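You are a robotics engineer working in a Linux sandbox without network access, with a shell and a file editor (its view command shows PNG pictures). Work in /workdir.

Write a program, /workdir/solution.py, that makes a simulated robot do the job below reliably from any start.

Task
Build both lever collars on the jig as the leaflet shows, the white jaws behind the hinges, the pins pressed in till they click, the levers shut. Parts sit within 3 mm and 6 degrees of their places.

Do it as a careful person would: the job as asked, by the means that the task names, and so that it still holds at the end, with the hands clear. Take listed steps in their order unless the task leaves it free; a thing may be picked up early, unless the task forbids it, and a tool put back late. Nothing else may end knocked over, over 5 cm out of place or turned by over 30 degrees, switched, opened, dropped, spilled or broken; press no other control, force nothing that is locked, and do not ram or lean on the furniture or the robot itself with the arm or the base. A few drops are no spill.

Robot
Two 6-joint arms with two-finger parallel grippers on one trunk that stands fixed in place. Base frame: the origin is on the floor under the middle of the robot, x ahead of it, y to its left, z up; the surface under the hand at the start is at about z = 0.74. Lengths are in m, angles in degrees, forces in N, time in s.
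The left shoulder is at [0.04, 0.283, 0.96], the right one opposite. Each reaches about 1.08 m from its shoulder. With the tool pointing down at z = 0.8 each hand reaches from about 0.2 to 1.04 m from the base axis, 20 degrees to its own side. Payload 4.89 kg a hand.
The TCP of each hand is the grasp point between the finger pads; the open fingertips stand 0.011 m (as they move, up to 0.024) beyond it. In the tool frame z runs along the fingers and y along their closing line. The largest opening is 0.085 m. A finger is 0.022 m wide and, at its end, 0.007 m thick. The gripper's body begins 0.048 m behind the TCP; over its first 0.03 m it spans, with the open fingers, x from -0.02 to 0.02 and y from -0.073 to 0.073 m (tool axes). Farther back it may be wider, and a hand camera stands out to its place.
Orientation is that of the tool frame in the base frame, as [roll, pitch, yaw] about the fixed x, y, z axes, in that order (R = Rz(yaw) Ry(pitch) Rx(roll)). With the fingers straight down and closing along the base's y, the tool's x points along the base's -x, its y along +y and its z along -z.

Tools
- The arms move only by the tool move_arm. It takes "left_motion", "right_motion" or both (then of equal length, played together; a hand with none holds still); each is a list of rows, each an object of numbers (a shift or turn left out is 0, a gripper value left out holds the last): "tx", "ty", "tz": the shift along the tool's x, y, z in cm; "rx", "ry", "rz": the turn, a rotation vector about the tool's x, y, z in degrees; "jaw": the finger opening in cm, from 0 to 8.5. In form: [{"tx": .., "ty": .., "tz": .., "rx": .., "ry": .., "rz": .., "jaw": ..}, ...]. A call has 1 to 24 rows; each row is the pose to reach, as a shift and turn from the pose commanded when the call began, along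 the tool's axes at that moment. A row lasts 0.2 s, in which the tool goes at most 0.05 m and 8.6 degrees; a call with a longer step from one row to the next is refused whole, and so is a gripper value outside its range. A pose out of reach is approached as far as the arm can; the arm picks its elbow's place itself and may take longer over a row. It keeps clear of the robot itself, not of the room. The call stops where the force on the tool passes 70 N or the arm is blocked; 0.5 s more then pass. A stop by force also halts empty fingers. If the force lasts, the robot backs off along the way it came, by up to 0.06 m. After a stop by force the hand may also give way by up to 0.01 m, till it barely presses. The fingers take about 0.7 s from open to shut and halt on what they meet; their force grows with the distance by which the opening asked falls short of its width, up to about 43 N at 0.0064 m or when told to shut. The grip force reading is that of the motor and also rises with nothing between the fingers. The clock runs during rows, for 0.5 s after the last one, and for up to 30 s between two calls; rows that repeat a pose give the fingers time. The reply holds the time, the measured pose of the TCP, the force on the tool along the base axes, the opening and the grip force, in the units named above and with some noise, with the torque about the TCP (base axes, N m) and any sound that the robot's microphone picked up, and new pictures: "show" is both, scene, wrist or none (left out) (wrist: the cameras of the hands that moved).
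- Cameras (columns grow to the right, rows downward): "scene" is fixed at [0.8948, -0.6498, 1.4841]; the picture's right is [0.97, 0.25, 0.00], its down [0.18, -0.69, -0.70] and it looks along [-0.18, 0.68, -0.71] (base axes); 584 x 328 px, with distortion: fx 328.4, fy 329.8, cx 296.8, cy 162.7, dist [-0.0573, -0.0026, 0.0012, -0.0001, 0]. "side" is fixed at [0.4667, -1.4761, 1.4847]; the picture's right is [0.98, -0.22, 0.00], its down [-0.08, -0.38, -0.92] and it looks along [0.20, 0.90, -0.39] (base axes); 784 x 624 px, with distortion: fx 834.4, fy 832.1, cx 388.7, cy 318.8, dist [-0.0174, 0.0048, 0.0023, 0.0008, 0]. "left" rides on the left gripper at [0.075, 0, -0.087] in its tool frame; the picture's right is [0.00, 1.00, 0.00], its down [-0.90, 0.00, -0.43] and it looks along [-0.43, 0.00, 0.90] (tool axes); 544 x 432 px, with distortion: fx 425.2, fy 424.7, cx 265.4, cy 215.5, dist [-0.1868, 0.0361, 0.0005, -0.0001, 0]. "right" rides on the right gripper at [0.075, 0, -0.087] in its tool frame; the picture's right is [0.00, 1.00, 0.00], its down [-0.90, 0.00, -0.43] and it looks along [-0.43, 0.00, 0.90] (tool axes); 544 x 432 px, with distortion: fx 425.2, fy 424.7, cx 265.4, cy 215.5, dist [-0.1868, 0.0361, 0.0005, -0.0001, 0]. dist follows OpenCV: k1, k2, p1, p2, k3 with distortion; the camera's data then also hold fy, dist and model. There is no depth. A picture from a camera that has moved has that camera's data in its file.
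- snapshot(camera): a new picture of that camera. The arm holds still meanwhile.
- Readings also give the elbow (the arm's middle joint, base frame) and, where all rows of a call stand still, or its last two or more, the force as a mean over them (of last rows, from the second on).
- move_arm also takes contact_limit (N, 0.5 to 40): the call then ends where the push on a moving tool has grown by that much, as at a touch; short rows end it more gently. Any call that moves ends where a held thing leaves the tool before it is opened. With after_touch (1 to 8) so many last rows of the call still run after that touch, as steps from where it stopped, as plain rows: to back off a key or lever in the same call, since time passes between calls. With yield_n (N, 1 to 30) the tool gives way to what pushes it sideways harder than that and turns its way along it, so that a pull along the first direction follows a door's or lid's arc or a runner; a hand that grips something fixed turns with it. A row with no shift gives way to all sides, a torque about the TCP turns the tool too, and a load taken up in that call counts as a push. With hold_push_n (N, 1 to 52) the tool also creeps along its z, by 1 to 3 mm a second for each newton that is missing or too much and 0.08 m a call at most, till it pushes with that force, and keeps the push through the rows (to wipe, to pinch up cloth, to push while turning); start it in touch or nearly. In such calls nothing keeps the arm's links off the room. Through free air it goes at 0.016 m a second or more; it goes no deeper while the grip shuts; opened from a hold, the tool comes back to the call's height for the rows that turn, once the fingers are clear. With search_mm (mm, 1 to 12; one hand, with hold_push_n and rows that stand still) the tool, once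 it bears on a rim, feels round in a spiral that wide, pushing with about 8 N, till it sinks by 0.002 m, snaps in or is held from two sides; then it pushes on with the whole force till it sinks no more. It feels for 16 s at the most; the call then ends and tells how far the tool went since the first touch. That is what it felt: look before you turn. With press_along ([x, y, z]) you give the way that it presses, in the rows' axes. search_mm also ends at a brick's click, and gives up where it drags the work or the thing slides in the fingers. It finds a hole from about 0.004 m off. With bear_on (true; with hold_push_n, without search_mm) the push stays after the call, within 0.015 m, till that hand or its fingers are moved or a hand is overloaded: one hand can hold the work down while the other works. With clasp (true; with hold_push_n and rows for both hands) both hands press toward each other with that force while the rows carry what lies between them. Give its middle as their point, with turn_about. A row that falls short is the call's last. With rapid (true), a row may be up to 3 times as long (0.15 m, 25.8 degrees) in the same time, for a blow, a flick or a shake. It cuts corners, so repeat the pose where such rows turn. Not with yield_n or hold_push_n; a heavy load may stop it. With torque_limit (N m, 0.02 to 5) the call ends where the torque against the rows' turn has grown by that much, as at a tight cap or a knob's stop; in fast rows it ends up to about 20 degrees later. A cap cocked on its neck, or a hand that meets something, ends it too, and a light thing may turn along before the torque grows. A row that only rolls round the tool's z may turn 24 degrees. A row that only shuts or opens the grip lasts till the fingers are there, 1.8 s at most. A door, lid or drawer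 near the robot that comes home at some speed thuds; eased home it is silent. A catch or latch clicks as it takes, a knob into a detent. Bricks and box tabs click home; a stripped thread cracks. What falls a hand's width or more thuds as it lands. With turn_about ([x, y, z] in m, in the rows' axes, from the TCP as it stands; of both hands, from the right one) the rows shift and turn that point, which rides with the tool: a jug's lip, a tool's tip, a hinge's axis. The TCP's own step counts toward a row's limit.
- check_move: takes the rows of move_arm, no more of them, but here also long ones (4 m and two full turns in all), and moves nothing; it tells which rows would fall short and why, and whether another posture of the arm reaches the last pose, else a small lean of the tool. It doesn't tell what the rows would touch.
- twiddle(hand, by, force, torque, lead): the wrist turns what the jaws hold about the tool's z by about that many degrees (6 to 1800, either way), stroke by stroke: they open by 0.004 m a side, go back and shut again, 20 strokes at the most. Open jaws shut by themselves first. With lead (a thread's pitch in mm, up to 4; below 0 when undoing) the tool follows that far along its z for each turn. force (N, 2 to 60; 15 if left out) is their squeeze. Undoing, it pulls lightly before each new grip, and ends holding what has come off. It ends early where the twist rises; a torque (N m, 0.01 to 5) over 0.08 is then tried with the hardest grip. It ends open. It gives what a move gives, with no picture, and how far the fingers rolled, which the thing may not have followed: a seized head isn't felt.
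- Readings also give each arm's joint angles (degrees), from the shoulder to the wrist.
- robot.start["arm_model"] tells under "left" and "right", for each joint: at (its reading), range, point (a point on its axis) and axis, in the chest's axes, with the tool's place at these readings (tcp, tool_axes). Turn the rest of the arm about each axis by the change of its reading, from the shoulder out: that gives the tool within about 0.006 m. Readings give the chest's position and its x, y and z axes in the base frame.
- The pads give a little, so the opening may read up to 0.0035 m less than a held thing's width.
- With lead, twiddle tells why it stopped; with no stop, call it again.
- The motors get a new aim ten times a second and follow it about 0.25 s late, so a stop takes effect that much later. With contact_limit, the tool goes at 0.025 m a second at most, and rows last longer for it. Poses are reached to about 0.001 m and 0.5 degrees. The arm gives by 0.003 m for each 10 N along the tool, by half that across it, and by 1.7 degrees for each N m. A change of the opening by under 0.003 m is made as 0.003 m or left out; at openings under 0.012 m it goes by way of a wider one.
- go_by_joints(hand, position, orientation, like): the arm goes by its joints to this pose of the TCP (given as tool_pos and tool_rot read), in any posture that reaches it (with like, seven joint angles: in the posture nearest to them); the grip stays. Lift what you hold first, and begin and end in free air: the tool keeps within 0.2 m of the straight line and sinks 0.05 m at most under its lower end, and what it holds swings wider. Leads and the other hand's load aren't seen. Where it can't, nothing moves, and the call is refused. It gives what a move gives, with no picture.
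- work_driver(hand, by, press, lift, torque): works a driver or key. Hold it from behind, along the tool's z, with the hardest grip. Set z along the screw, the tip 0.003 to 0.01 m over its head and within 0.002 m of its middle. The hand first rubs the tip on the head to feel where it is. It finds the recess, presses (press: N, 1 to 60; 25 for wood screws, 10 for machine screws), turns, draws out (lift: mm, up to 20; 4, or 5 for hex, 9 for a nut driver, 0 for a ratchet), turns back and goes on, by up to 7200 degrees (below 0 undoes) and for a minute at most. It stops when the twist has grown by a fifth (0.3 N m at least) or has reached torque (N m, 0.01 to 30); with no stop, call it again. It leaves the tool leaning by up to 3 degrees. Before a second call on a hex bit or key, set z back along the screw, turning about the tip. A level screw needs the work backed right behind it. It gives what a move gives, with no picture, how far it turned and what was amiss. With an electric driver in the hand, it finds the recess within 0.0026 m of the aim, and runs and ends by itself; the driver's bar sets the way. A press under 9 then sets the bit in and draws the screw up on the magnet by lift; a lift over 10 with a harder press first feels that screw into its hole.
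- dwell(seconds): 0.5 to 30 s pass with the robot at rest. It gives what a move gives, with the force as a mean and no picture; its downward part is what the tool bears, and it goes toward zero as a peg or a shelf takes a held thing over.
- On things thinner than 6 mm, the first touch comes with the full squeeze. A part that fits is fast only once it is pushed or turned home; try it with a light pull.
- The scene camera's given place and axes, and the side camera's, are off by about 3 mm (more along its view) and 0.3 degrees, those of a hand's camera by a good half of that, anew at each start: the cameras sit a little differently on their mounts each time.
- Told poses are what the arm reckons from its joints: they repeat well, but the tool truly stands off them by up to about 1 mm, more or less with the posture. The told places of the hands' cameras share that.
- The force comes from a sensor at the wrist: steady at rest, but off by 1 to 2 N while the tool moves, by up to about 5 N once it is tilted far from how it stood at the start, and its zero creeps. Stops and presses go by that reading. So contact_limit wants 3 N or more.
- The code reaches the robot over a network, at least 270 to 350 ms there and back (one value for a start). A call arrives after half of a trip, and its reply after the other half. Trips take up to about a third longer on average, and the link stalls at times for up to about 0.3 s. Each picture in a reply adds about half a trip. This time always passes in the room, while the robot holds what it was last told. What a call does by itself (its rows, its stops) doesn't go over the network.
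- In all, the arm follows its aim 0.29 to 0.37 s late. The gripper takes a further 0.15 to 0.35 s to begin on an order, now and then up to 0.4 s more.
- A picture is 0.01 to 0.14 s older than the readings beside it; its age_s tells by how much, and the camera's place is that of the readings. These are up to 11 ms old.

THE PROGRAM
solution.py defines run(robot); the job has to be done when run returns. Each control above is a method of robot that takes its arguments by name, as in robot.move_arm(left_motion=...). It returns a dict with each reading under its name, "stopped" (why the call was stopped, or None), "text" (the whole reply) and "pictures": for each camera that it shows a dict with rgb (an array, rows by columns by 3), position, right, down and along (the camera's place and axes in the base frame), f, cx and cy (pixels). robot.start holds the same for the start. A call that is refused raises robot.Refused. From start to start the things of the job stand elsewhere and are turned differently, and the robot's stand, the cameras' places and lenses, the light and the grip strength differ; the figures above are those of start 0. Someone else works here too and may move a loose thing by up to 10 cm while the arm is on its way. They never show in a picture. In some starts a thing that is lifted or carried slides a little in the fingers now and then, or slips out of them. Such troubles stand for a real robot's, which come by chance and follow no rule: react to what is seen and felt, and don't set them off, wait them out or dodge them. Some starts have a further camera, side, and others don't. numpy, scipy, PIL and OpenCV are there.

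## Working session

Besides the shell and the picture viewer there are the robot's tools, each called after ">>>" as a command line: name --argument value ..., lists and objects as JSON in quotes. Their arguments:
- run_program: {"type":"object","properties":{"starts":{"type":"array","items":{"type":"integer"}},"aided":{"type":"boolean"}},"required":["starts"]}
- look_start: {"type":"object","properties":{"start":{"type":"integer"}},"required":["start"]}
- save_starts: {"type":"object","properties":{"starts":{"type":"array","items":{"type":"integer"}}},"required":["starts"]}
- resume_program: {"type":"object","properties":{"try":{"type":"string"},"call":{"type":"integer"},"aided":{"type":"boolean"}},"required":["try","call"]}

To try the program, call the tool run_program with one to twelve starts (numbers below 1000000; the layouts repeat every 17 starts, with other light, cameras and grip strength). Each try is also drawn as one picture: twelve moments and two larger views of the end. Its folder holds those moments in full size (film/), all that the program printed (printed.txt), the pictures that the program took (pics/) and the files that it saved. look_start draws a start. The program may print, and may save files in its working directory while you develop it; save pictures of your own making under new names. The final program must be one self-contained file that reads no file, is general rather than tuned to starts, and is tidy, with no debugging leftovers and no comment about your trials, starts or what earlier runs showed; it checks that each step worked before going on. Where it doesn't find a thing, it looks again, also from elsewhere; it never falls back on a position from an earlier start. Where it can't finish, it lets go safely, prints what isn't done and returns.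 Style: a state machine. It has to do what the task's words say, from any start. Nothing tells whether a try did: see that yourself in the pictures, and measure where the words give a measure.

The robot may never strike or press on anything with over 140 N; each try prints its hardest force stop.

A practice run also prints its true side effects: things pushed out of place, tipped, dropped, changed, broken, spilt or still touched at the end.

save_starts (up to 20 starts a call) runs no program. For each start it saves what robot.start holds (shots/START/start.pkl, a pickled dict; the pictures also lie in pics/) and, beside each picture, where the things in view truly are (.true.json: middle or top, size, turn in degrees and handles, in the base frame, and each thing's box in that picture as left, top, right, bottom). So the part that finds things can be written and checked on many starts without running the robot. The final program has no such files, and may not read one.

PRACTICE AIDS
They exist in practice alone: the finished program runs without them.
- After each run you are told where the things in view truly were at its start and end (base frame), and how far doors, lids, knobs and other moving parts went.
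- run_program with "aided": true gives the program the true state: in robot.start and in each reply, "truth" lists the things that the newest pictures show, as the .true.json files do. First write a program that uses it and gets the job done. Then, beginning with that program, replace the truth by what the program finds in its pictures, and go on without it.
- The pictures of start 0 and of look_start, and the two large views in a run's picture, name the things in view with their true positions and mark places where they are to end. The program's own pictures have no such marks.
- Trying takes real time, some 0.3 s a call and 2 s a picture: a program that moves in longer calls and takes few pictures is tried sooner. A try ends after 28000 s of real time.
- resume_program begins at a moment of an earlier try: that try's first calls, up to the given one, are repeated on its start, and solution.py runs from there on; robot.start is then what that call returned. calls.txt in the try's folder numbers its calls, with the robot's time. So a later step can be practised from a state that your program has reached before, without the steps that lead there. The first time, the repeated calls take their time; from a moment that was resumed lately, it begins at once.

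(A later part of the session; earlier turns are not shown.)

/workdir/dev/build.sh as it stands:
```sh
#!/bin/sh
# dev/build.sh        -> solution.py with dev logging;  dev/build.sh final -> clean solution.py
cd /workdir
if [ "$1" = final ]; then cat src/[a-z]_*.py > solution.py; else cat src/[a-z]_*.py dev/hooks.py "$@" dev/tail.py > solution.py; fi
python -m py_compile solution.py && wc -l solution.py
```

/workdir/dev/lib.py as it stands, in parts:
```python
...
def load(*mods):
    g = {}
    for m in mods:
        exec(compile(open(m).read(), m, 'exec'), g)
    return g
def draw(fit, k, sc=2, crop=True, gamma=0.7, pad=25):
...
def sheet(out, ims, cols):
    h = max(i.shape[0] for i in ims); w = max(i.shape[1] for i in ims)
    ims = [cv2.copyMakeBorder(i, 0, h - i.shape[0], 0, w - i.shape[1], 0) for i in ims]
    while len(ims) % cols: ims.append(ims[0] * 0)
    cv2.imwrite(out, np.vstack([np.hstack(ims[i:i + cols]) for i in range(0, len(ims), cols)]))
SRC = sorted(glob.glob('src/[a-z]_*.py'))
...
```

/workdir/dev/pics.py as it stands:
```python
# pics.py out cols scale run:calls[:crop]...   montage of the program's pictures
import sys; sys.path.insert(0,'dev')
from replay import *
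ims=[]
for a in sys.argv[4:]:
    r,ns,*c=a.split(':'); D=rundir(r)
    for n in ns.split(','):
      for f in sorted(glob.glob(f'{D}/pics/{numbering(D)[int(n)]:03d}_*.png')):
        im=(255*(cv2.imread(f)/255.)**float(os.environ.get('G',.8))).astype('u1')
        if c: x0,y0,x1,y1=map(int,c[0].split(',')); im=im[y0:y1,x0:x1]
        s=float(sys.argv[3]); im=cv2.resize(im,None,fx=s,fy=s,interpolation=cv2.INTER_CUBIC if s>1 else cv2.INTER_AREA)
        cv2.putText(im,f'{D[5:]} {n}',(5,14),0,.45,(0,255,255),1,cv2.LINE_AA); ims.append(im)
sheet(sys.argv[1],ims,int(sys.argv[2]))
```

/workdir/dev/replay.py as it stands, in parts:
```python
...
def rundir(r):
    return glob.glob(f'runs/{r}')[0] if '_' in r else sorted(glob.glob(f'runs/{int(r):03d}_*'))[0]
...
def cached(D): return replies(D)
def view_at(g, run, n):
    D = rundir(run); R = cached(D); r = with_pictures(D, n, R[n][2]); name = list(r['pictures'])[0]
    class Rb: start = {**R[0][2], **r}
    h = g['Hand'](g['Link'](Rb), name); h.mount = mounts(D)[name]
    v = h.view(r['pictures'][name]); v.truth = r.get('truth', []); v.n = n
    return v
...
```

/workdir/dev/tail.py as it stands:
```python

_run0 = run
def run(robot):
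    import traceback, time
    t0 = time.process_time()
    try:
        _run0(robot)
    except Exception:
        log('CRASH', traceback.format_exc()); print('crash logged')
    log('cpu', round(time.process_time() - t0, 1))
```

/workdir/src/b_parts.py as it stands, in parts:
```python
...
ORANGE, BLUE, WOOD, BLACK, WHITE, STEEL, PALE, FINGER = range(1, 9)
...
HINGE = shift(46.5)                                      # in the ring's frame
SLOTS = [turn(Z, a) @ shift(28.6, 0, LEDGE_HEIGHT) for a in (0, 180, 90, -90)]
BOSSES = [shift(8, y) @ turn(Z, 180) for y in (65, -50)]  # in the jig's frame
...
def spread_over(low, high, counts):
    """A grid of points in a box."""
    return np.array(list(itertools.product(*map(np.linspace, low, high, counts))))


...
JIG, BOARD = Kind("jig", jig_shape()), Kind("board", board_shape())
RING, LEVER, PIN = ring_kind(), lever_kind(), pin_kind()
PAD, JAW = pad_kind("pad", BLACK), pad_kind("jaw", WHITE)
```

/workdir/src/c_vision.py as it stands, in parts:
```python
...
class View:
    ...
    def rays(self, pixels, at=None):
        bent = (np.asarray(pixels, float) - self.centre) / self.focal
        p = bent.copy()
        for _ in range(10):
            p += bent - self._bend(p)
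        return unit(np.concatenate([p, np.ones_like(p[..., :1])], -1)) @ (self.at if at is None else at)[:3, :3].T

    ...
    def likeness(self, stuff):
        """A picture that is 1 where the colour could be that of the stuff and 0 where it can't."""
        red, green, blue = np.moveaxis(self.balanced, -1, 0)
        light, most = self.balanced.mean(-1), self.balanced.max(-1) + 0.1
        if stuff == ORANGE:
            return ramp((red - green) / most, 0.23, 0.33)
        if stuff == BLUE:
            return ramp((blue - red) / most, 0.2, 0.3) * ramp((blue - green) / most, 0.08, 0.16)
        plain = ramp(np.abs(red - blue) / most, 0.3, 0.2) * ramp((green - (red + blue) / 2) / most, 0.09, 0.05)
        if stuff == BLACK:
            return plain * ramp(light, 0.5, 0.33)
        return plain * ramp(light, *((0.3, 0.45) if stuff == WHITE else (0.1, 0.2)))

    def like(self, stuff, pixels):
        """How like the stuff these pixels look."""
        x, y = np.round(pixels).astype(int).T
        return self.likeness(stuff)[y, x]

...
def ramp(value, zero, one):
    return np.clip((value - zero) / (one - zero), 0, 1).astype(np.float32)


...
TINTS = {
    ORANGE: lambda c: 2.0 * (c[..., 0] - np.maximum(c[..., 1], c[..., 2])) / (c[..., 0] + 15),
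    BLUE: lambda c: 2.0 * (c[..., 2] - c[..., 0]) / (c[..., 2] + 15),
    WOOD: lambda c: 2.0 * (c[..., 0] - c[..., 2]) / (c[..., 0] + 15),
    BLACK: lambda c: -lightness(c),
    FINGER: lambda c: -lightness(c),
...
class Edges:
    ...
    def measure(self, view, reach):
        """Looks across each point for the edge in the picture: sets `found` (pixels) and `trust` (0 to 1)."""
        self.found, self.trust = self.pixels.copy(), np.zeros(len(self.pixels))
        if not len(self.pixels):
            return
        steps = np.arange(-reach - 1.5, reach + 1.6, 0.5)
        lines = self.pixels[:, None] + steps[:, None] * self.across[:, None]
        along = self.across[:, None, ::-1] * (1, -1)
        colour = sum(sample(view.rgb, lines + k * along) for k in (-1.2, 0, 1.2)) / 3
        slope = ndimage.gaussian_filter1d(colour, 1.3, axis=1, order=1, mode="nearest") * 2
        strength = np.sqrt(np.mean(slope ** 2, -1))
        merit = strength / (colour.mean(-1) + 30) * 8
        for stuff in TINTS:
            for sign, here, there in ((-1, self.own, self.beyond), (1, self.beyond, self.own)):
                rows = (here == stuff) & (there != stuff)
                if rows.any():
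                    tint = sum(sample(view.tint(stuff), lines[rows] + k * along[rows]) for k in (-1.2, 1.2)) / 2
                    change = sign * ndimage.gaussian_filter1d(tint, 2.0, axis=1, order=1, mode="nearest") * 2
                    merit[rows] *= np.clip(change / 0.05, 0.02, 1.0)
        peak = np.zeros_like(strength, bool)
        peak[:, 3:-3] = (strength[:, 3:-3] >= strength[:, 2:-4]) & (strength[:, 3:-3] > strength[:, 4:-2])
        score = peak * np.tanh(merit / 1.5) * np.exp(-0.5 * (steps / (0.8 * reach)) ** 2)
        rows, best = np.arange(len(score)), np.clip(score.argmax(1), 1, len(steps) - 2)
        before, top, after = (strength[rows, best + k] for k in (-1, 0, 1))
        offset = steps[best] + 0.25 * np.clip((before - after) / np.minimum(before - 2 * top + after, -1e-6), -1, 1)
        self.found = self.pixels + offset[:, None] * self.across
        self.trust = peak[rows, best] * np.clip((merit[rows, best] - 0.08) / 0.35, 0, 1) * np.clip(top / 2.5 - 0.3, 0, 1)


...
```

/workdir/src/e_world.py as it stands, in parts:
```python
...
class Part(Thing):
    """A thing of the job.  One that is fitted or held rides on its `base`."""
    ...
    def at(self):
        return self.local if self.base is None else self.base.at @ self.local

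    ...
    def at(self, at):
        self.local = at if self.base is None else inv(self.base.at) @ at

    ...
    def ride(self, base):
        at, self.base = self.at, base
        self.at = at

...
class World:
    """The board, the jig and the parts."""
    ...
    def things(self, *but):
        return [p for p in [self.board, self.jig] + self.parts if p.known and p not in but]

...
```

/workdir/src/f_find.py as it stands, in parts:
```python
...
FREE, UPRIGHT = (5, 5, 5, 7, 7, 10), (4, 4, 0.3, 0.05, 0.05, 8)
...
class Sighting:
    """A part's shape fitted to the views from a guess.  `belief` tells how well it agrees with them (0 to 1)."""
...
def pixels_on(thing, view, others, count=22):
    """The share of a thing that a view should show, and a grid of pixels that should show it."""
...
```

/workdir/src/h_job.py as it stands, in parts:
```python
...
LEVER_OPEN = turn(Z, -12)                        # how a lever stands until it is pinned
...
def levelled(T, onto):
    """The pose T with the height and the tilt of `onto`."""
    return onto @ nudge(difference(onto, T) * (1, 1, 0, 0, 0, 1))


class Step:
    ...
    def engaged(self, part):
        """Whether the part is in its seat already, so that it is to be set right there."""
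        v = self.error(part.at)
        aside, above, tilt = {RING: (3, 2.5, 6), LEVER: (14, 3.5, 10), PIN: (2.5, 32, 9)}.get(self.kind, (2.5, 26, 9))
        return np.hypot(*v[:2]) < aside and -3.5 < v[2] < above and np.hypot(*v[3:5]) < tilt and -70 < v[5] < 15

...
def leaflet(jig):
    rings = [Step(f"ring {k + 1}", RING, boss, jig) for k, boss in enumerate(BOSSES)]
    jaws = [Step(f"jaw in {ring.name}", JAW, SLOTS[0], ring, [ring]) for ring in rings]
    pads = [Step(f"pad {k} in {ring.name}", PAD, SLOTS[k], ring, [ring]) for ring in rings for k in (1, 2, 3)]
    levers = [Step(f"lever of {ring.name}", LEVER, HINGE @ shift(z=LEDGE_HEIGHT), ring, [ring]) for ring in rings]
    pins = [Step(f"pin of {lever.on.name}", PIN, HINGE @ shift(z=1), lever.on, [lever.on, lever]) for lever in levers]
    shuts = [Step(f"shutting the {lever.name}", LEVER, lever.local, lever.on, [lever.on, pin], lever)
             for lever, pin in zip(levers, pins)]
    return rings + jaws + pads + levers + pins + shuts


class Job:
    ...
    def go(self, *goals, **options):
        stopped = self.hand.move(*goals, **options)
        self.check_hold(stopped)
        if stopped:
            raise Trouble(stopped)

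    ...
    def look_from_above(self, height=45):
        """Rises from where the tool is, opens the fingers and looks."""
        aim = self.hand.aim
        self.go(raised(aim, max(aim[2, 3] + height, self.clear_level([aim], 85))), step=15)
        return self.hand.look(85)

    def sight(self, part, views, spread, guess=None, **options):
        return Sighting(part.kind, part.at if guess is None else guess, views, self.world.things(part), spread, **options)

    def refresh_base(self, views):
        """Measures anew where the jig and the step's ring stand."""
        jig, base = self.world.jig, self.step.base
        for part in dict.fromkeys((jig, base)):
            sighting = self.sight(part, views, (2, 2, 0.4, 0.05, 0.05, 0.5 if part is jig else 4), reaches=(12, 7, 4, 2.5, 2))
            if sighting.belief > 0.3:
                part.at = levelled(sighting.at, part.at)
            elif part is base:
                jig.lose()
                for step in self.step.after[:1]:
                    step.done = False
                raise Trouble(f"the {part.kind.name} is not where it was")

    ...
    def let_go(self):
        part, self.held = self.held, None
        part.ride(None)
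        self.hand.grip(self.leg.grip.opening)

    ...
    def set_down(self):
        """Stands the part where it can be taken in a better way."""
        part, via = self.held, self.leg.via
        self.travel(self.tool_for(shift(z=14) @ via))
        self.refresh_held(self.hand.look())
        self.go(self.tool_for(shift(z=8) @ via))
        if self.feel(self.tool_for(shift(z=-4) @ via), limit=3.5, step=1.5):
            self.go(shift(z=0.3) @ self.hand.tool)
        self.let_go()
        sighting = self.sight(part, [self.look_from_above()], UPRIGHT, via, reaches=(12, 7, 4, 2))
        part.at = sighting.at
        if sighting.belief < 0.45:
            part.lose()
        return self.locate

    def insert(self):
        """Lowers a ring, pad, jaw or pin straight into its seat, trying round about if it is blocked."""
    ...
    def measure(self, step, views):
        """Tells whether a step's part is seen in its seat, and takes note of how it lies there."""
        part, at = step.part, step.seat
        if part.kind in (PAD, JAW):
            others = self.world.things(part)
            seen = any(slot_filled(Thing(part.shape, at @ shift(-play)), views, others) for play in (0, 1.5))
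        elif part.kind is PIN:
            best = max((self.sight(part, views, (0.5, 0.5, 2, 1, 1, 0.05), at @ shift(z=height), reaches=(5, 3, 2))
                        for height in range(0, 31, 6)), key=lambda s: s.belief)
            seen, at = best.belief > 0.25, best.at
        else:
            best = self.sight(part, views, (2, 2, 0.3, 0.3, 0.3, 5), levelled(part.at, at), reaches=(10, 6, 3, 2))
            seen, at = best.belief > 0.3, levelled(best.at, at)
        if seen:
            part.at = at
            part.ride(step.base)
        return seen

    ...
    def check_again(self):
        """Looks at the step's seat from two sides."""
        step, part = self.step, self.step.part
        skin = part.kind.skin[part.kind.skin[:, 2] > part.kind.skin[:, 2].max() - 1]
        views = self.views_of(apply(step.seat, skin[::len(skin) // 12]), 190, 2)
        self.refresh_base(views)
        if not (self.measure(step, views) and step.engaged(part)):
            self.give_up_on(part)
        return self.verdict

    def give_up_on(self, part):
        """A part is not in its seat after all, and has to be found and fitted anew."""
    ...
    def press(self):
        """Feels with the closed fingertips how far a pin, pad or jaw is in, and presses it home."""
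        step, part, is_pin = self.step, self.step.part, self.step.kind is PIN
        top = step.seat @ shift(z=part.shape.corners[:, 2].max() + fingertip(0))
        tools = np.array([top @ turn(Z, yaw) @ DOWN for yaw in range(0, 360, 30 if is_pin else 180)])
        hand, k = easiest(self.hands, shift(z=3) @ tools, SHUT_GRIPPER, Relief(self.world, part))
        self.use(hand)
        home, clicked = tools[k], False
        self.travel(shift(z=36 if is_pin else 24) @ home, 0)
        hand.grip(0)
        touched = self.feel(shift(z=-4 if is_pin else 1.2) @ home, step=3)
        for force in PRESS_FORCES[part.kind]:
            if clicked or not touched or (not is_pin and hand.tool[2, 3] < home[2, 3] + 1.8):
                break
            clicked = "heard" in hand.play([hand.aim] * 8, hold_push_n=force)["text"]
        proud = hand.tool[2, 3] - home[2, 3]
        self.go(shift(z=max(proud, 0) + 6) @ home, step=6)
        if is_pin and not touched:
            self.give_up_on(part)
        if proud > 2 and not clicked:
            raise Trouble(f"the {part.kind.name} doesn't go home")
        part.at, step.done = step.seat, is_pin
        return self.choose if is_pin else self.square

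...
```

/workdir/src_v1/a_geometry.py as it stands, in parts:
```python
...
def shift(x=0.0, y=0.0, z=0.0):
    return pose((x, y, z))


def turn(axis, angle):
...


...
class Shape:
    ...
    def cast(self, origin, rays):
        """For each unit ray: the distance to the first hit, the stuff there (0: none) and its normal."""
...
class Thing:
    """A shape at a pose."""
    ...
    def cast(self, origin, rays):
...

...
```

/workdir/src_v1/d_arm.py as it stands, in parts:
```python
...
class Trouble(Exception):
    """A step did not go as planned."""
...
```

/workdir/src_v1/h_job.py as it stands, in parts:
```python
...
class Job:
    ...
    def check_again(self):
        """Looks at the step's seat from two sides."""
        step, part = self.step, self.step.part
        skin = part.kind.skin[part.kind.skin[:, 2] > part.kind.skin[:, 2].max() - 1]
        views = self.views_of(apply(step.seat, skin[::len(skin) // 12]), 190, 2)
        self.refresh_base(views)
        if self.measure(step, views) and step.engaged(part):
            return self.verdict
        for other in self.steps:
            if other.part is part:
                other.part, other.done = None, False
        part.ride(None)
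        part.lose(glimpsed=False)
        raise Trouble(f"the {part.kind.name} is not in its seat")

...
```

```bash
cd /workdir && ls -la --time-style=full-iso runs/014_start19/ | head -5; for r in 19 20; do n=$(grep -n "step: shutting" runs/014_start$r/log.txt | head -1 | cut -d: -f1); sed -n "$n,+20p" runs/014_start$r/log.txt | cut -c1-170; done; sed -n '/step: lever of ring 2/,/step: pin/p' runs/014_start20/log.txt | cut -c1-170 | grep -v "sight lever\*"; grep -E "^\[(33[6-9]|34[0-2])\]" runs/014_start20/trace.txt | cut -c1-250; python dev/pics.py v/a.png 3 0.9 014_start19:351,353,355
```

```text
total 3576
drwxr-xr-x  4 agent agent    4096 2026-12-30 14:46:39.291184711 +0000 .
drwxr-xr-x 26 agent agent    4096 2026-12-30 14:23:03.179124982 +0000 ..
-rw-r--r--  1 agent agent    9195 1970-01-01 00:00:00.000000000 +0000 calls.txt
drwxr-xr-x  2 agent agent    4096 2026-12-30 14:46:39.099184703 +0000 film
[348] ## step: shutting the lever of ring 1
[348] > shut t764
[351]     sight jig b0.73 e0.73 c0.70 n320 d[ 1.2 -1.4 -0.8  0.1] T:[ 0.2 -0.2 -0.9] yaw 89.9 tilt 0/0
[351]     sight ring b0.77 e0.84 c0.96 n320 d[-0.9 -0.  -0.8  0.5] T:[-0.7  0.6 -0.2] yaw 0.4 tilt 0/0
[351]     sight lever b0.11 e0.45 c0.49 n137 d[-0.1  0.  -0.  -0.6] T:[-0.4  0.5  0. ] yaw -0.4 tilt 0/0
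[351]   measure shutting the lever of ring 1: False err [ -0.3  -0.3  -0.    0.    0.  -12.2]
[351] > check_again t770
[355]     sight jig b0.72 e0.72 c0.48 n402 d[-0.1  0.1 -0.9 -0. ] T:[ 0.  -0.1 -1.1] yaw 89.9 tilt 0/0
[355]     sight ring b0.70 e0.72 c0.98 n754 d[ 0.2 -0.  -1.  -0.2] T:[-0.7  0.7 -0.5] yaw 0.2 tilt 0/0
[355]     sight lever b0.20 e0.47 c0.66 n250 d[-0.2  0.  -0.9 -0.2] T:[-0.3  0.7 -0.8] yaw -0.2 tilt 0/0
[355]   measure shutting the lever of ring 1: False err [ -0.3  -0.3  -0.    0.    0.  -12.2]
[355] ## trouble: the lever is not in its seat
[355] > recover t780
[356] > locate t781
[360]   search lever at [648.  -32.2 751.4] cpu 9.7 None
[365]   search lever at [648.  -32.2 751.4] cpu 6.8 None
[369]   search lever at [648.  137.8 751.4] cpu 7.6 None
[373]   search lever at [ 648.  -202.2  751.4] cpu 7.6 None
[378]   search lever at [ 795.2 -117.2  751.4] cpu 6.3 None
[384]   search lever at [795.2  52.8 751.4] cpu 5.2 None
[388]   search lever at [635.  -70.5 751.5] cpu 10.9 None
[365] ## step: shutting the lever of ring 1
[365] > shut t842
[368]     sight jig b0.63 e0.63 c0.73 n299 d[ 0.7 -0.2  0.4  0. ] T:[ 0.3 -0.6 -0.5] yaw 89.9 tilt 0/0
[368]     sight ring b0.80 e0.94 c0.92 n353 d[-0.3  0.2  0.7  2.8] T:[-0.4  0.   0.4] yaw -0.5 tilt 0/0
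[368]     sight lever b0.09 e0.54 c0.41 n143 d[ 1.   0.7  0.2 -3.4] T:[ 0.6 -0.1 -0.6] yaw -0.0 tilt 0/0
[368]   measure shutting the lever of ring 1: False err [  0.4   0.3  -0.    0.    0.  -12.1]
[368] > check_again t848
[372]     sight jig b0.81 e0.81 c0.60 n506 d[ 0.1 -0.1  0.2 -0. ] T:[ 0.4 -0.7 -0.7] yaw 89.9 tilt 0/0
[372]     sight ring b0.66 e0.77 c0.93 n961 d[ 0.3 -0.1  0.3 -0. ] T:[-0.  -0.2  0. ] yaw -0.6 tilt 0/0
[372]     sight lever b0.15 e0.46 c0.58 n243 d[ 0.2  0.4  0.1 -3. ] T:[ 0.3 -0.5 -0.6] yaw 0.3 tilt 0/0
[372]   measure shutting the lever of ring 1: False err [  0.4   0.3  -0.    0.    0.  -12.1]
[372] ## trouble: the lever is not in its seat
[372] > recover t859
[373] > locate t861
[377]   search lever at [749.5 -35.3 752.1] cpu 9.1 None
[382]   search lever at [749.5 -35.3 752.1] cpu 5.9 None
[387]   search lever at [749.5 134.7 752.1] cpu 9.4 None
[392]   search lever at [ 749.5 -205.3  752.1] cpu 8.5 None
[397]   search lever at [ 896.7 -120.3  752.1] cpu 5.8 None
[402]   search lever at [896.7  49.7 752.1] cpu 4.7 None
[406]   search lever at [735.4 -70.7 752.1] cpu 11.8 None
[285] ## step: lever of ring 2
[285] > plan t662
[285]   leg left cost 13.0 grip 0 part [870.4 134.5 751.8] y-179.8 t0.0 lean 10 roll -44 via [880.8 156.6 751.4] y120.0 t0.0 cpu 2.8
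[285] > approach t662
[287]     sight lever b0.59 e0.67 c0.94 n202 d[-0.6  0.5 -0.2 -0.1] T:[-0.5  0.4  0.1] yaw 0.0 tilt 0/0
[287] > pick t668
[291] > set_down t677
[297]     feel True err [-145.2 -275.7  -18.1   -0.     0.2  -60.4] F[0.4 0.1 1.2]
[301]     sight lever b0.46 e0.60 c0.88 n210 d[ 0.8 -0.5 -1.  -1.1] T:[0.4 0.5 0.2] yaw 0.1 tilt 0/0
[301] > locate t695
[301] ## step: lever of ring 2
[301] > plan t695
[301]   leg right cost 3.8 grip 0 part [881.7 156.3 751.7] y119.1 t0.0 lean 20 roll -140 via None cpu 0.1
[301] > approach t695
[304]     sight lever b0.76 e0.85 c0.94 n157 d[-0.1 -0.9  0.2 -0.1] T:[ 0.4 -0.4  0.4] yaw -0.0 tilt 0/0
[304] > pick t707
[308] > slide_in t716
[312]     sight jig b0.87 e0.87 c0.69 n171 d[-0.3 -0.8  0.8 -0.1] T:[-0.2 -1.  -0.1] yaw 90.0 tilt 0/0
[312]     sight ring b0.66 e0.74 c0.95 n401 d[-0.   0.1  1.  -0.2] T:[-0.5 -0.8  0.7] yaw 0.3 tilt 0/0
[314]     feel True err [ -0.4  19.5   1.4  -0.3   0.1 -37.9] F[-0.2 -0.5  0.6]
[316]     feel False err [ -0.1   0.1  -0.4   0.4  -0.  -12.4] F[-0.1  0.   0. ]
[317]     sight jig b0.69 e0.69 c0.58 n179 d[ 0.3  0.3  0.2 -0.1] T:[ 0.1 -0.7 -0.7] yaw 90.0 tilt 0/0
[317]     sight ring b0.55 e0.74 c0.86 n635 d[-0.  -0.   0.9  0.1] T:[-0.2 -0.5  0.6] yaw 0.4 tilt 0/0
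[317] > align t737
[318] > check t739
[320]     sight jig b0.84 e0.84 c0.62 n213 d[-0.3 -0.3  0.6  0. ] T:[-0.2 -1.  -0.3] yaw 90.0 tilt 0/0
[320]     sight ring b0.65 e0.83 c0.88 n510 d[ 0.  -0.   1.1  0.1] T:[-0.5 -0.8  0.8] yaw 0.4 tilt 0/0
[320]     sight lever b0.75 e0.89 c0.92 n108 d[-1.  -0.4  0.3  0.6] T:[-0.8 -0.7 -0.7] yaw 0.5 tilt 0/0
[320]   measure lever of ring 2: True err [  0.9   0.6  -0.    0.    0.  -11.9]
[320] ## step: pin of ring 1
[336] t780.3 r2 p[738.8  -6.7 870.7] r[-179.7, 0.2, 90.8] F[-0.5, -0.2, -0.4] w0.0   
[337] t781.6 r1 p[738.8  -6.7 870.7] r[-179.7, 0.2, 90.8] F[-0.1, -0.2, 0.0] w0.0   
[338] t784.0 r14 p[738.5  -6.5 855.8] r[-179.7, 0.2, 90.8] F[-0.6, -0.7, -0.3] w0.0 {'contact_limit': 4.0} STOP stopped in row 8 (right hand): the force on the tool changed by as much as was a 
[339] t786.5 r8 p[738.9  -6.1 848.3] r[179.9, 0.2, 90.8] F[-1.1, -1.5, 14.2] w0.0 {'hold_push_n': 15}  
[340] t789.1 r8 p[739.2  -6.1 840.8] r[180.0, 0.2, 90.8] F[-2.1, -2.6, 15.3] w0.0 {'hold_push_n': 25}  
[341] t791.7 r8 p[738.8  -6.3 834.5] r[179.8, 0.2, 90.8] F[-6.3, -4.4, 34.3] w0.0 {'hold_push_n': 35}  ['heard: snap']
[342] t793.1 r2 p[738.9  -6.5 834.6] r[-179.9, -0.2, 90.8] F[-4.1, -3.4, 23.8] w0.0   
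```

View /workdir/v/a.png

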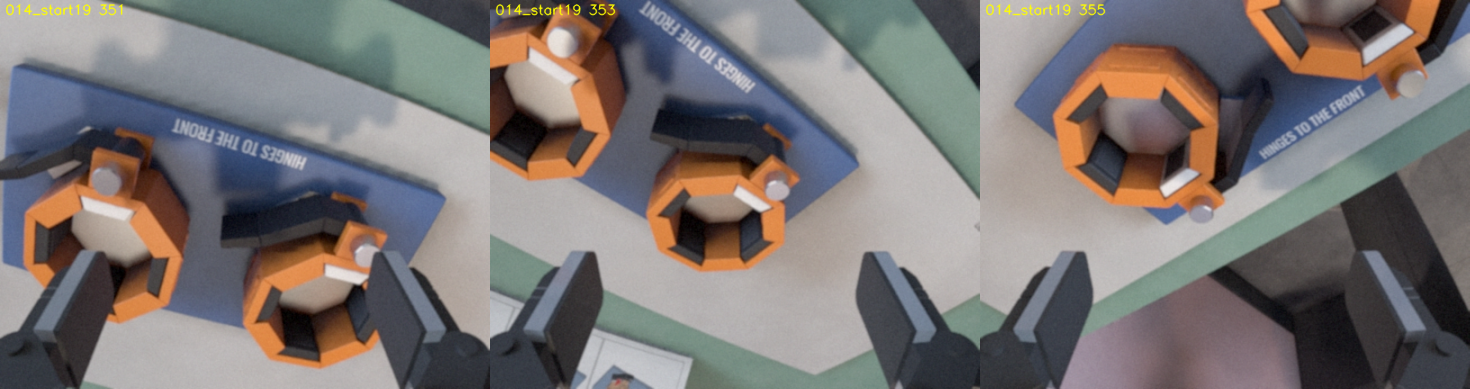

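```bash
cd /workdir && cat > dev/t12.py <<'EOF'
# colours on levers/pads vs shadowed jig, from replayed sightings
import sys; sys.path.insert(0,'dev')
from replay import *
g=load(*SRC); globals().update(g)
np.set_printoptions(precision=2,suppress=True,linewidth=200)
def scene(run,n):
    D=rundir(run); R=cached(D); v=view_at(g,run,n)
    T={}
    for m in range(1,n+1):
        for t in R[m][2].get('truth',[]):
            if t['name']=='collar jig': J=t
    W=World(shift(*np.array(J['centre'][:2])*1000,766))
    s=Sighting(JIG,W.jig.at,[v],[Part(RING,W.jig.at@b) for b in BOSSES],(2,2,.4,.05,.05,.5)); W.jig.at=s.at
    rings=[Part(RING,W.jig.at@b) for b in BOSSES]; W.parts+=rings
    levers=[]
    for r in rings:
        for k,sl in enumerate(SLOTS): p=Part(PAD if k else JAW,r.at@sl); p.ride(r); W.parts.append(p)
        l=Part(LEVER,r.at@HINGE@shift(z=5)@LEVER_OPEN); l.ride(r); levers.append(l); p=Part(PIN,r.at@HINGE@shift(z=1)); p.ride(r); W.parts+=[l,p]
    for r in rings:
        s=Sighting(RING,r.at,[v],W.things(r),(2,2,.4,.05,.05,4))
        if s.belief>.3: r.at=s.at
    return W,v,levers
if __name__=='__main__':
  ims=[]
  for run,ns in (('014_start19',(351,353,355)),('014_start20',(368,370,372)),('014_start25',(370,372,374))):
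    for n in ns:
        W,v,L=scene(run,n); l=L[0]
        s=Sighting(LEVER,l.at,[v],W.things(l),(1,1,.3,.3,.3,5),(6,3,2))
        x,y=np.round(pixels_on(Thing(l.shape,s.at),v,W.things(l),40)[1]).astype(int).T; c=v.balanced[y,x]
        px=spread_over((0,0),v.size-1,(60,50)); px=px[cast(W.things()+v.hiding,v.at[:3,3],v.rays(px))[1]==BLUE]; x,y=np.round(px).astype(int).T; b=v.balanced[y,x]
        f=lambda c:(np.percentile(c.mean(1),(10,50,90)),np.percentile((c[:,2]-c[:,0])/(c.max(1)+.1),(5,50,95)))
        print(run,n,f'e{s.edges:.2f} c{s.colour:.2f} lever',*f(c),'jig',*f(b))
        ims.append(draw(s.fit,0,3))
  sheet('v/a.png',ims,3)
EOF
python dev/t12.py
```

```text
014_start19 351 e0.46 c0.50 lever [0.08 0.16 0.28] [-0.08  0.25  0.32] jig [0.35 0.52 0.68] [0.13 0.37 0.51]
014_start19 353 e0.45 c0.59 lever [0.08 0.15 0.26] [-0.1   0.23  0.31] jig [0.29 0.48 0.65] [0.09 0.28 0.48]
014_start19 355 e0.50 c0.78 lever [0.07 0.2  0.29] [-0.41  0.05  0.31] jig [0.35 0.6  0.76] [0.04 0.24 0.48]
014_start20 368 e0.53 c0.41 lever [0.07 0.15 0.27] [-0.05  0.28  0.33] jig [0.35 0.53 0.7 ] [0.14 0.38 0.52]
014_start20 370 e0.30 c0.49 lever [0.11 0.18 0.39] [-0.12  0.12  0.37] jig [0.27 0.5  0.64] [0.11 0.34 0.5 ]
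014_start20 372 e0.52 c0.77 lever [0.03 0.16 0.23] [-0.29  0.07  0.31] jig [0.31 0.55 0.69] [0.09 0.23 0.45]
014_start25 370 e0.51 c0.59 lever [0.08 0.16 0.28] [-0.07  0.23  0.31] jig [0.35 0.52 0.67] [0.15 0.37 0.49]
014_start25 372 e0.47 c0.69 lever [0.08 0.14 0.25] [-0.09  0.22  0.28] jig [0.28 0.47 0.63] [0.09 0.28 0.46]
014_start25 374 e0.48 c0.80 lever [0.09 0.22 0.32] [-0.35  0.    0.33] jig [0.28 0.48 0.66] [0.11 0.31 0.45]
```

View /workdir/v/a.png

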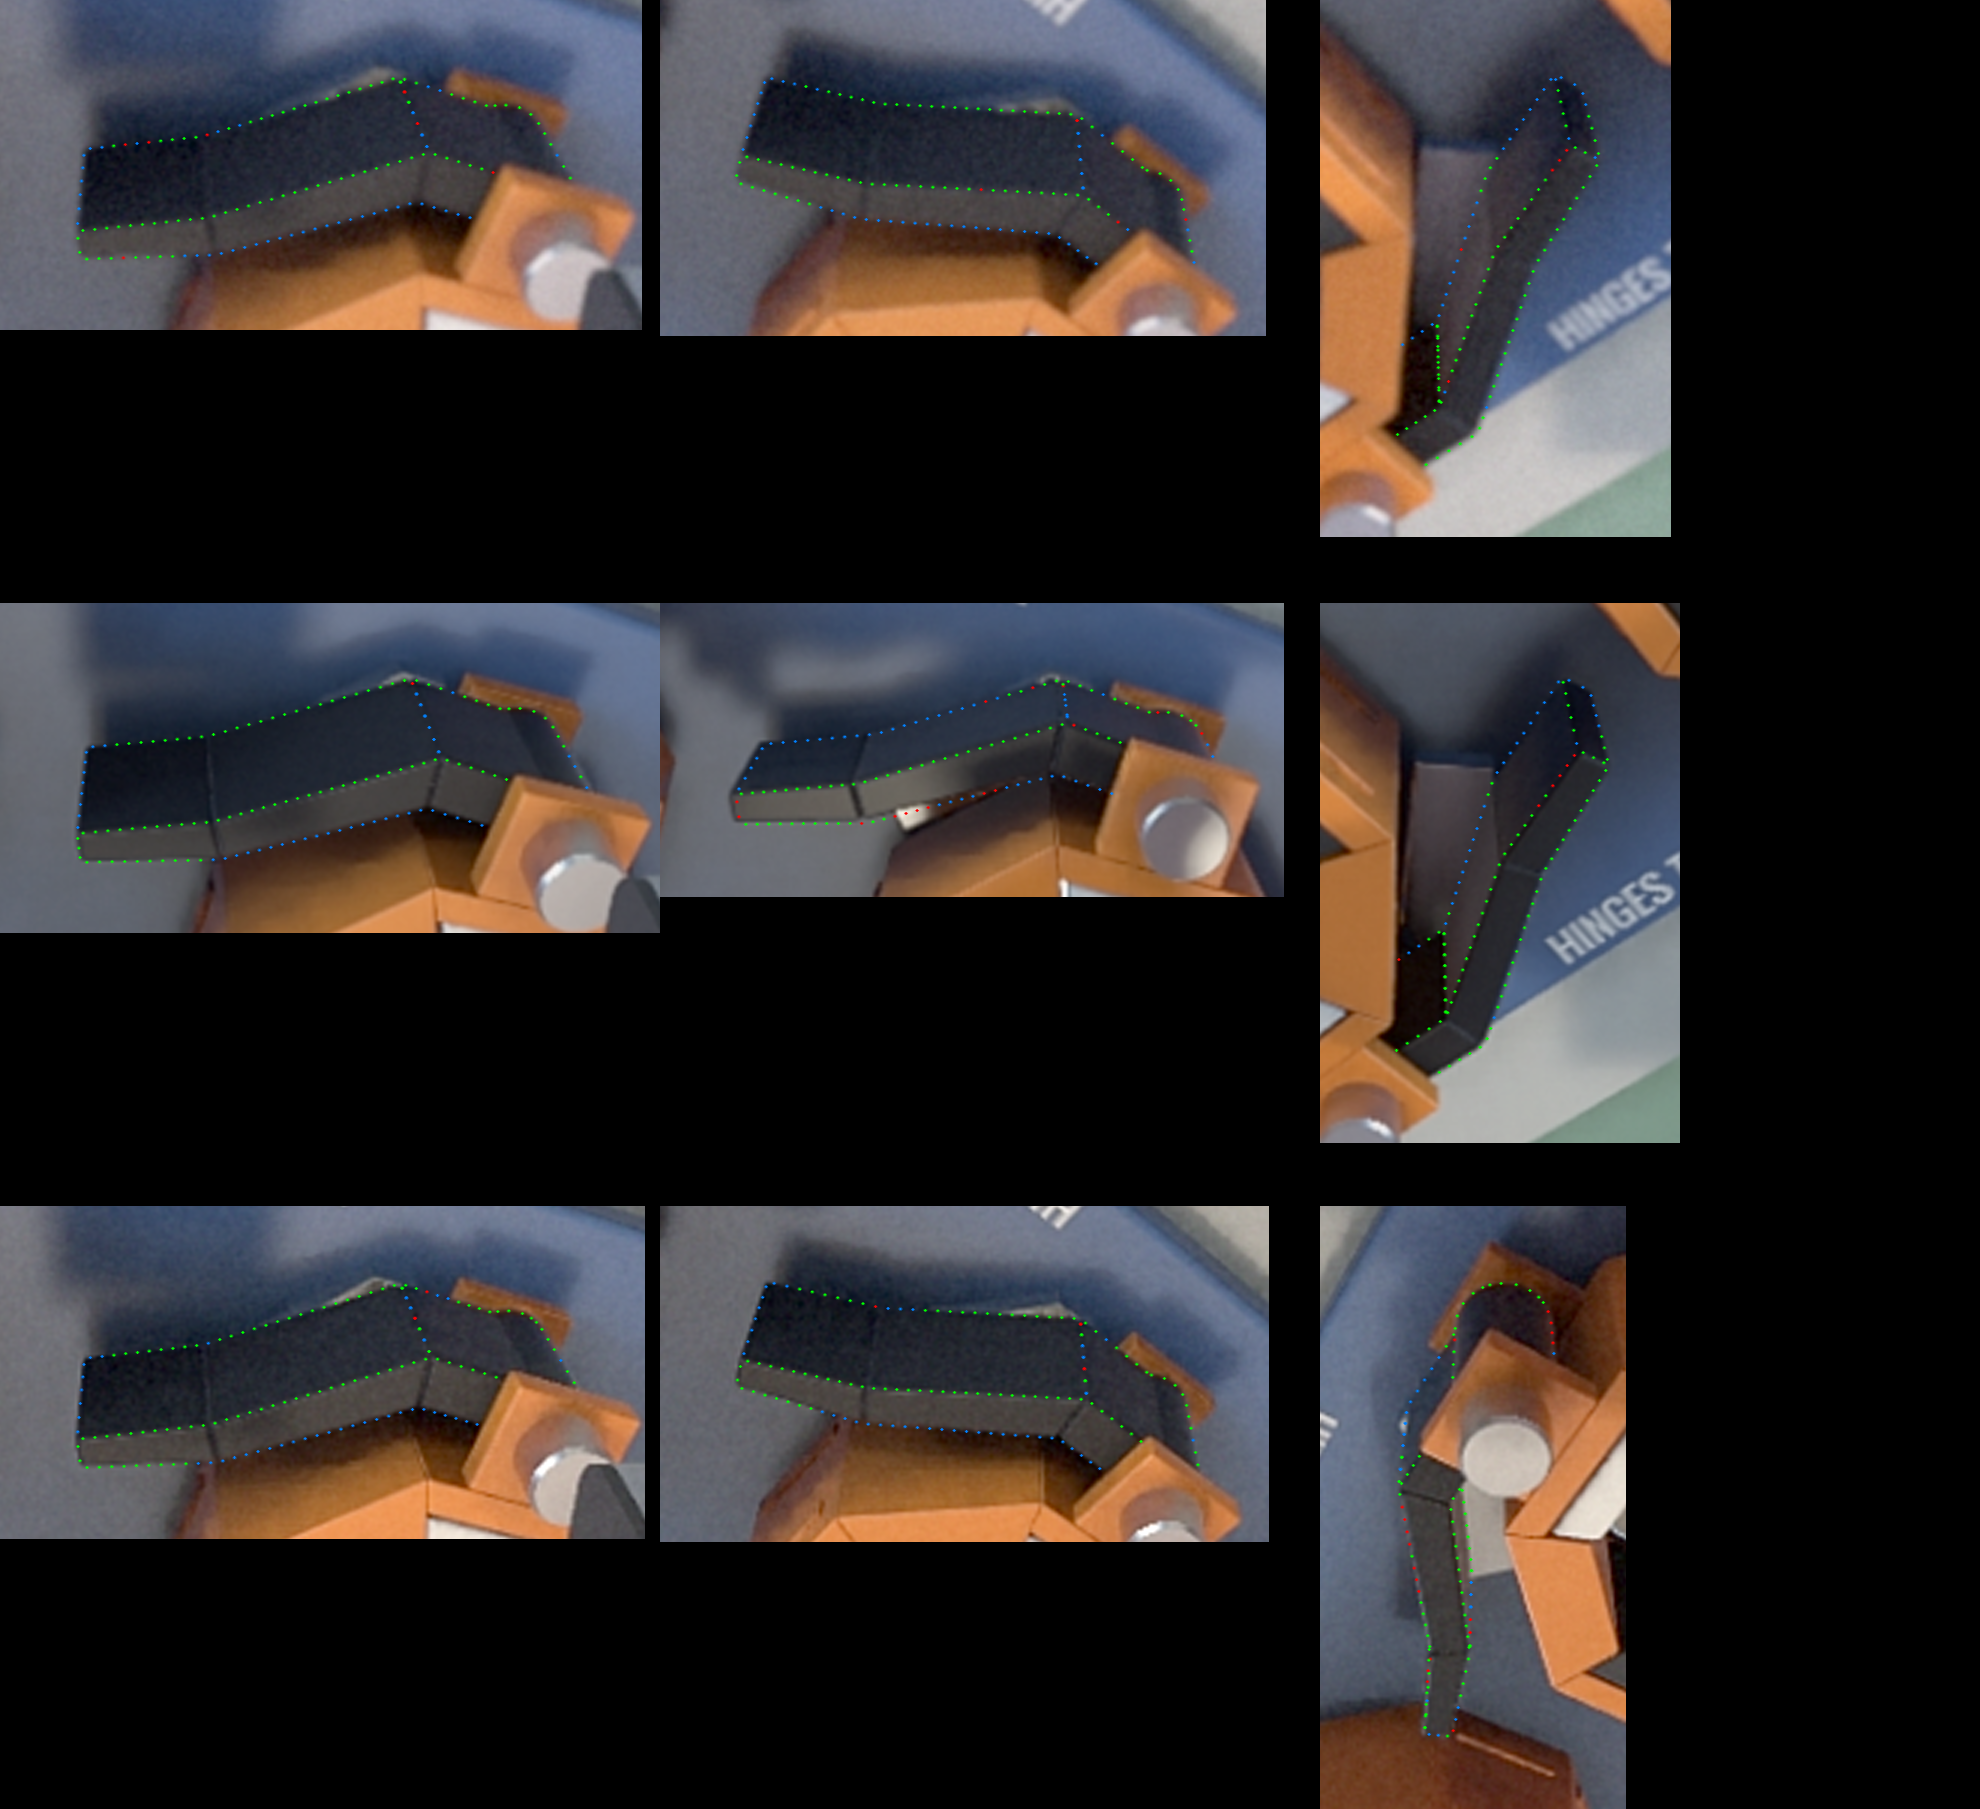

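```bash
cd /workdir && cat > dev/ed.py <<'EOF'
class Ed:
    def __init__(s,p): s.p='/workdir/'+(p if '/' in p else __import__('glob').glob(f'/workdir/src/{p}_*.py')[0][9:]); s.s=open(s.p).read()
    def rep(s,a,b):
        assert s.s.count(a)==1,(s.s.count(a),a); s.s=s.s.replace(a,b); return s
    def between(s,a,b,new):
        assert s.s.count(a)==1,(s.s.count(a),a); i=s.s.index(a); j=s.s.index(b,i); s.s=s.s[:i]+new+s.s[j:]; return s
    def __enter__(s): return s
    def __exit__(s,t,*a):
        if t is None: open(s.p,'w').write(s.s)
EOF
python - <<'EOF'
import sys; sys.path.insert(0,'/workdir/dev')
from ed import Ed
with Ed('c') as e:
    e.between('''        plain = ramp(np.abs(red - blue) / most, 0.3, 0.2)''','''    def like(''','''        cast_off = np.abs(red - blue) / (most + 0.15 * (stuff == BLACK))
        plain = ramp(cast_off, 0.3, 0.2) * ramp((green - (red + blue) / 2) / most, 0.09, 0.05)
        if stuff == BLACK:
            return plain * ramp(light, 0.5, 0.33)
        return plain * ramp(light, *((0.3, 0.45) if stuff == WHITE else (0.1, 0.2)))

''')
    e.s=e.s.replace('cast_off','tinge')
    e.rep('''        for stuff in TINTS:
            for sign''','''        right_way = np.zeros_like(merit)
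        for stuff in TINTS:
            for sign''')
    e.rep('''                    merit[rows] *= np.clip(change / 0.05, 0.02, 1.0)
''','''                    right_way[rows] = np.maximum(right_way[rows], np.clip(change / 0.05, 0.02, 1.0))
        merit *= np.where(right_way > 0, right_way, 1.0)
''')
with Ed('h') as e:
    e.rep('''        self.go(shift(z=max(proud, 0) + 6) @ home, step=6)
''','''        self.go(shift(z=25 if touched else 5) @ hand.aim, step=12)
''')
    e.rep("            elif part is base:\n","            elif part is base and sighting.views:\n")
    e.rep("[lever.on, pin], lever)","[lever.on, lever, pin], lever)")
    e.rep('''            best = self.sight(part, views, (2, 2, 0.3, 0.3, 0.3, 5), levelled(part.at, at), reaches=(10, 6, 3, 2))
            seen, at = best.belief > 0.3, levelled(best.at, at)
''','''            guesses = [at @ turn(Z, -angle) for angle in (0, 12, 24, 36)] if step.shuts else [levelled(part.at, at)]
            play = 0.5 if step.shuts else 2
            best = max((self.sight(part, views, (play, play, 0.3, 0.3, 0.3, 5), guess, reaches=(10, 6, 3, 2))
                        for guess in guesses), key=lambda s: s.belief)
            seen, at = best.belief > 0.25, levelled(best.at, at)
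''')
    e.rep('''        if not (self.measure(step, views) and step.engaged(part)):
            self.give_up_on(part)
        return self.verdict
''','''        if self.measure(step, views) and step.engaged(part):
            return self.verdict
        if step.shuts:
            raise Trouble("the pinned lever can't be seen")
        self.give_up_on(part)
''')
    e.rep('''        self.let_go()
        sighting = self.sight(part, [self.look_from_above()], UPRIGHT''','''        self.let_go()
        self.step.failures += 0.5
        sighting = self.sight(part, [self.look_from_above()], UPRIGHT''')
EOF
python dev/t12.py | cut -c1-32; dev/build.sh
```

```text
014_start19 351 e0.80 c0.98 leve
014_start19 353 e0.83 c0.98 leve
014_start19 355 e0.62 c0.94 leve
014_start20 368 e0.89 c0.96 leve
014_start20 370 e0.64 c0.77 leve
014_start20 372 e0.67 c0.96 leve
014_start25 370 e0.88 c0.98 leve
014_start25 372 e0.86 c0.99 leve
014_start25 374 e0.72 c0.90 leve
2060 solution.py
```

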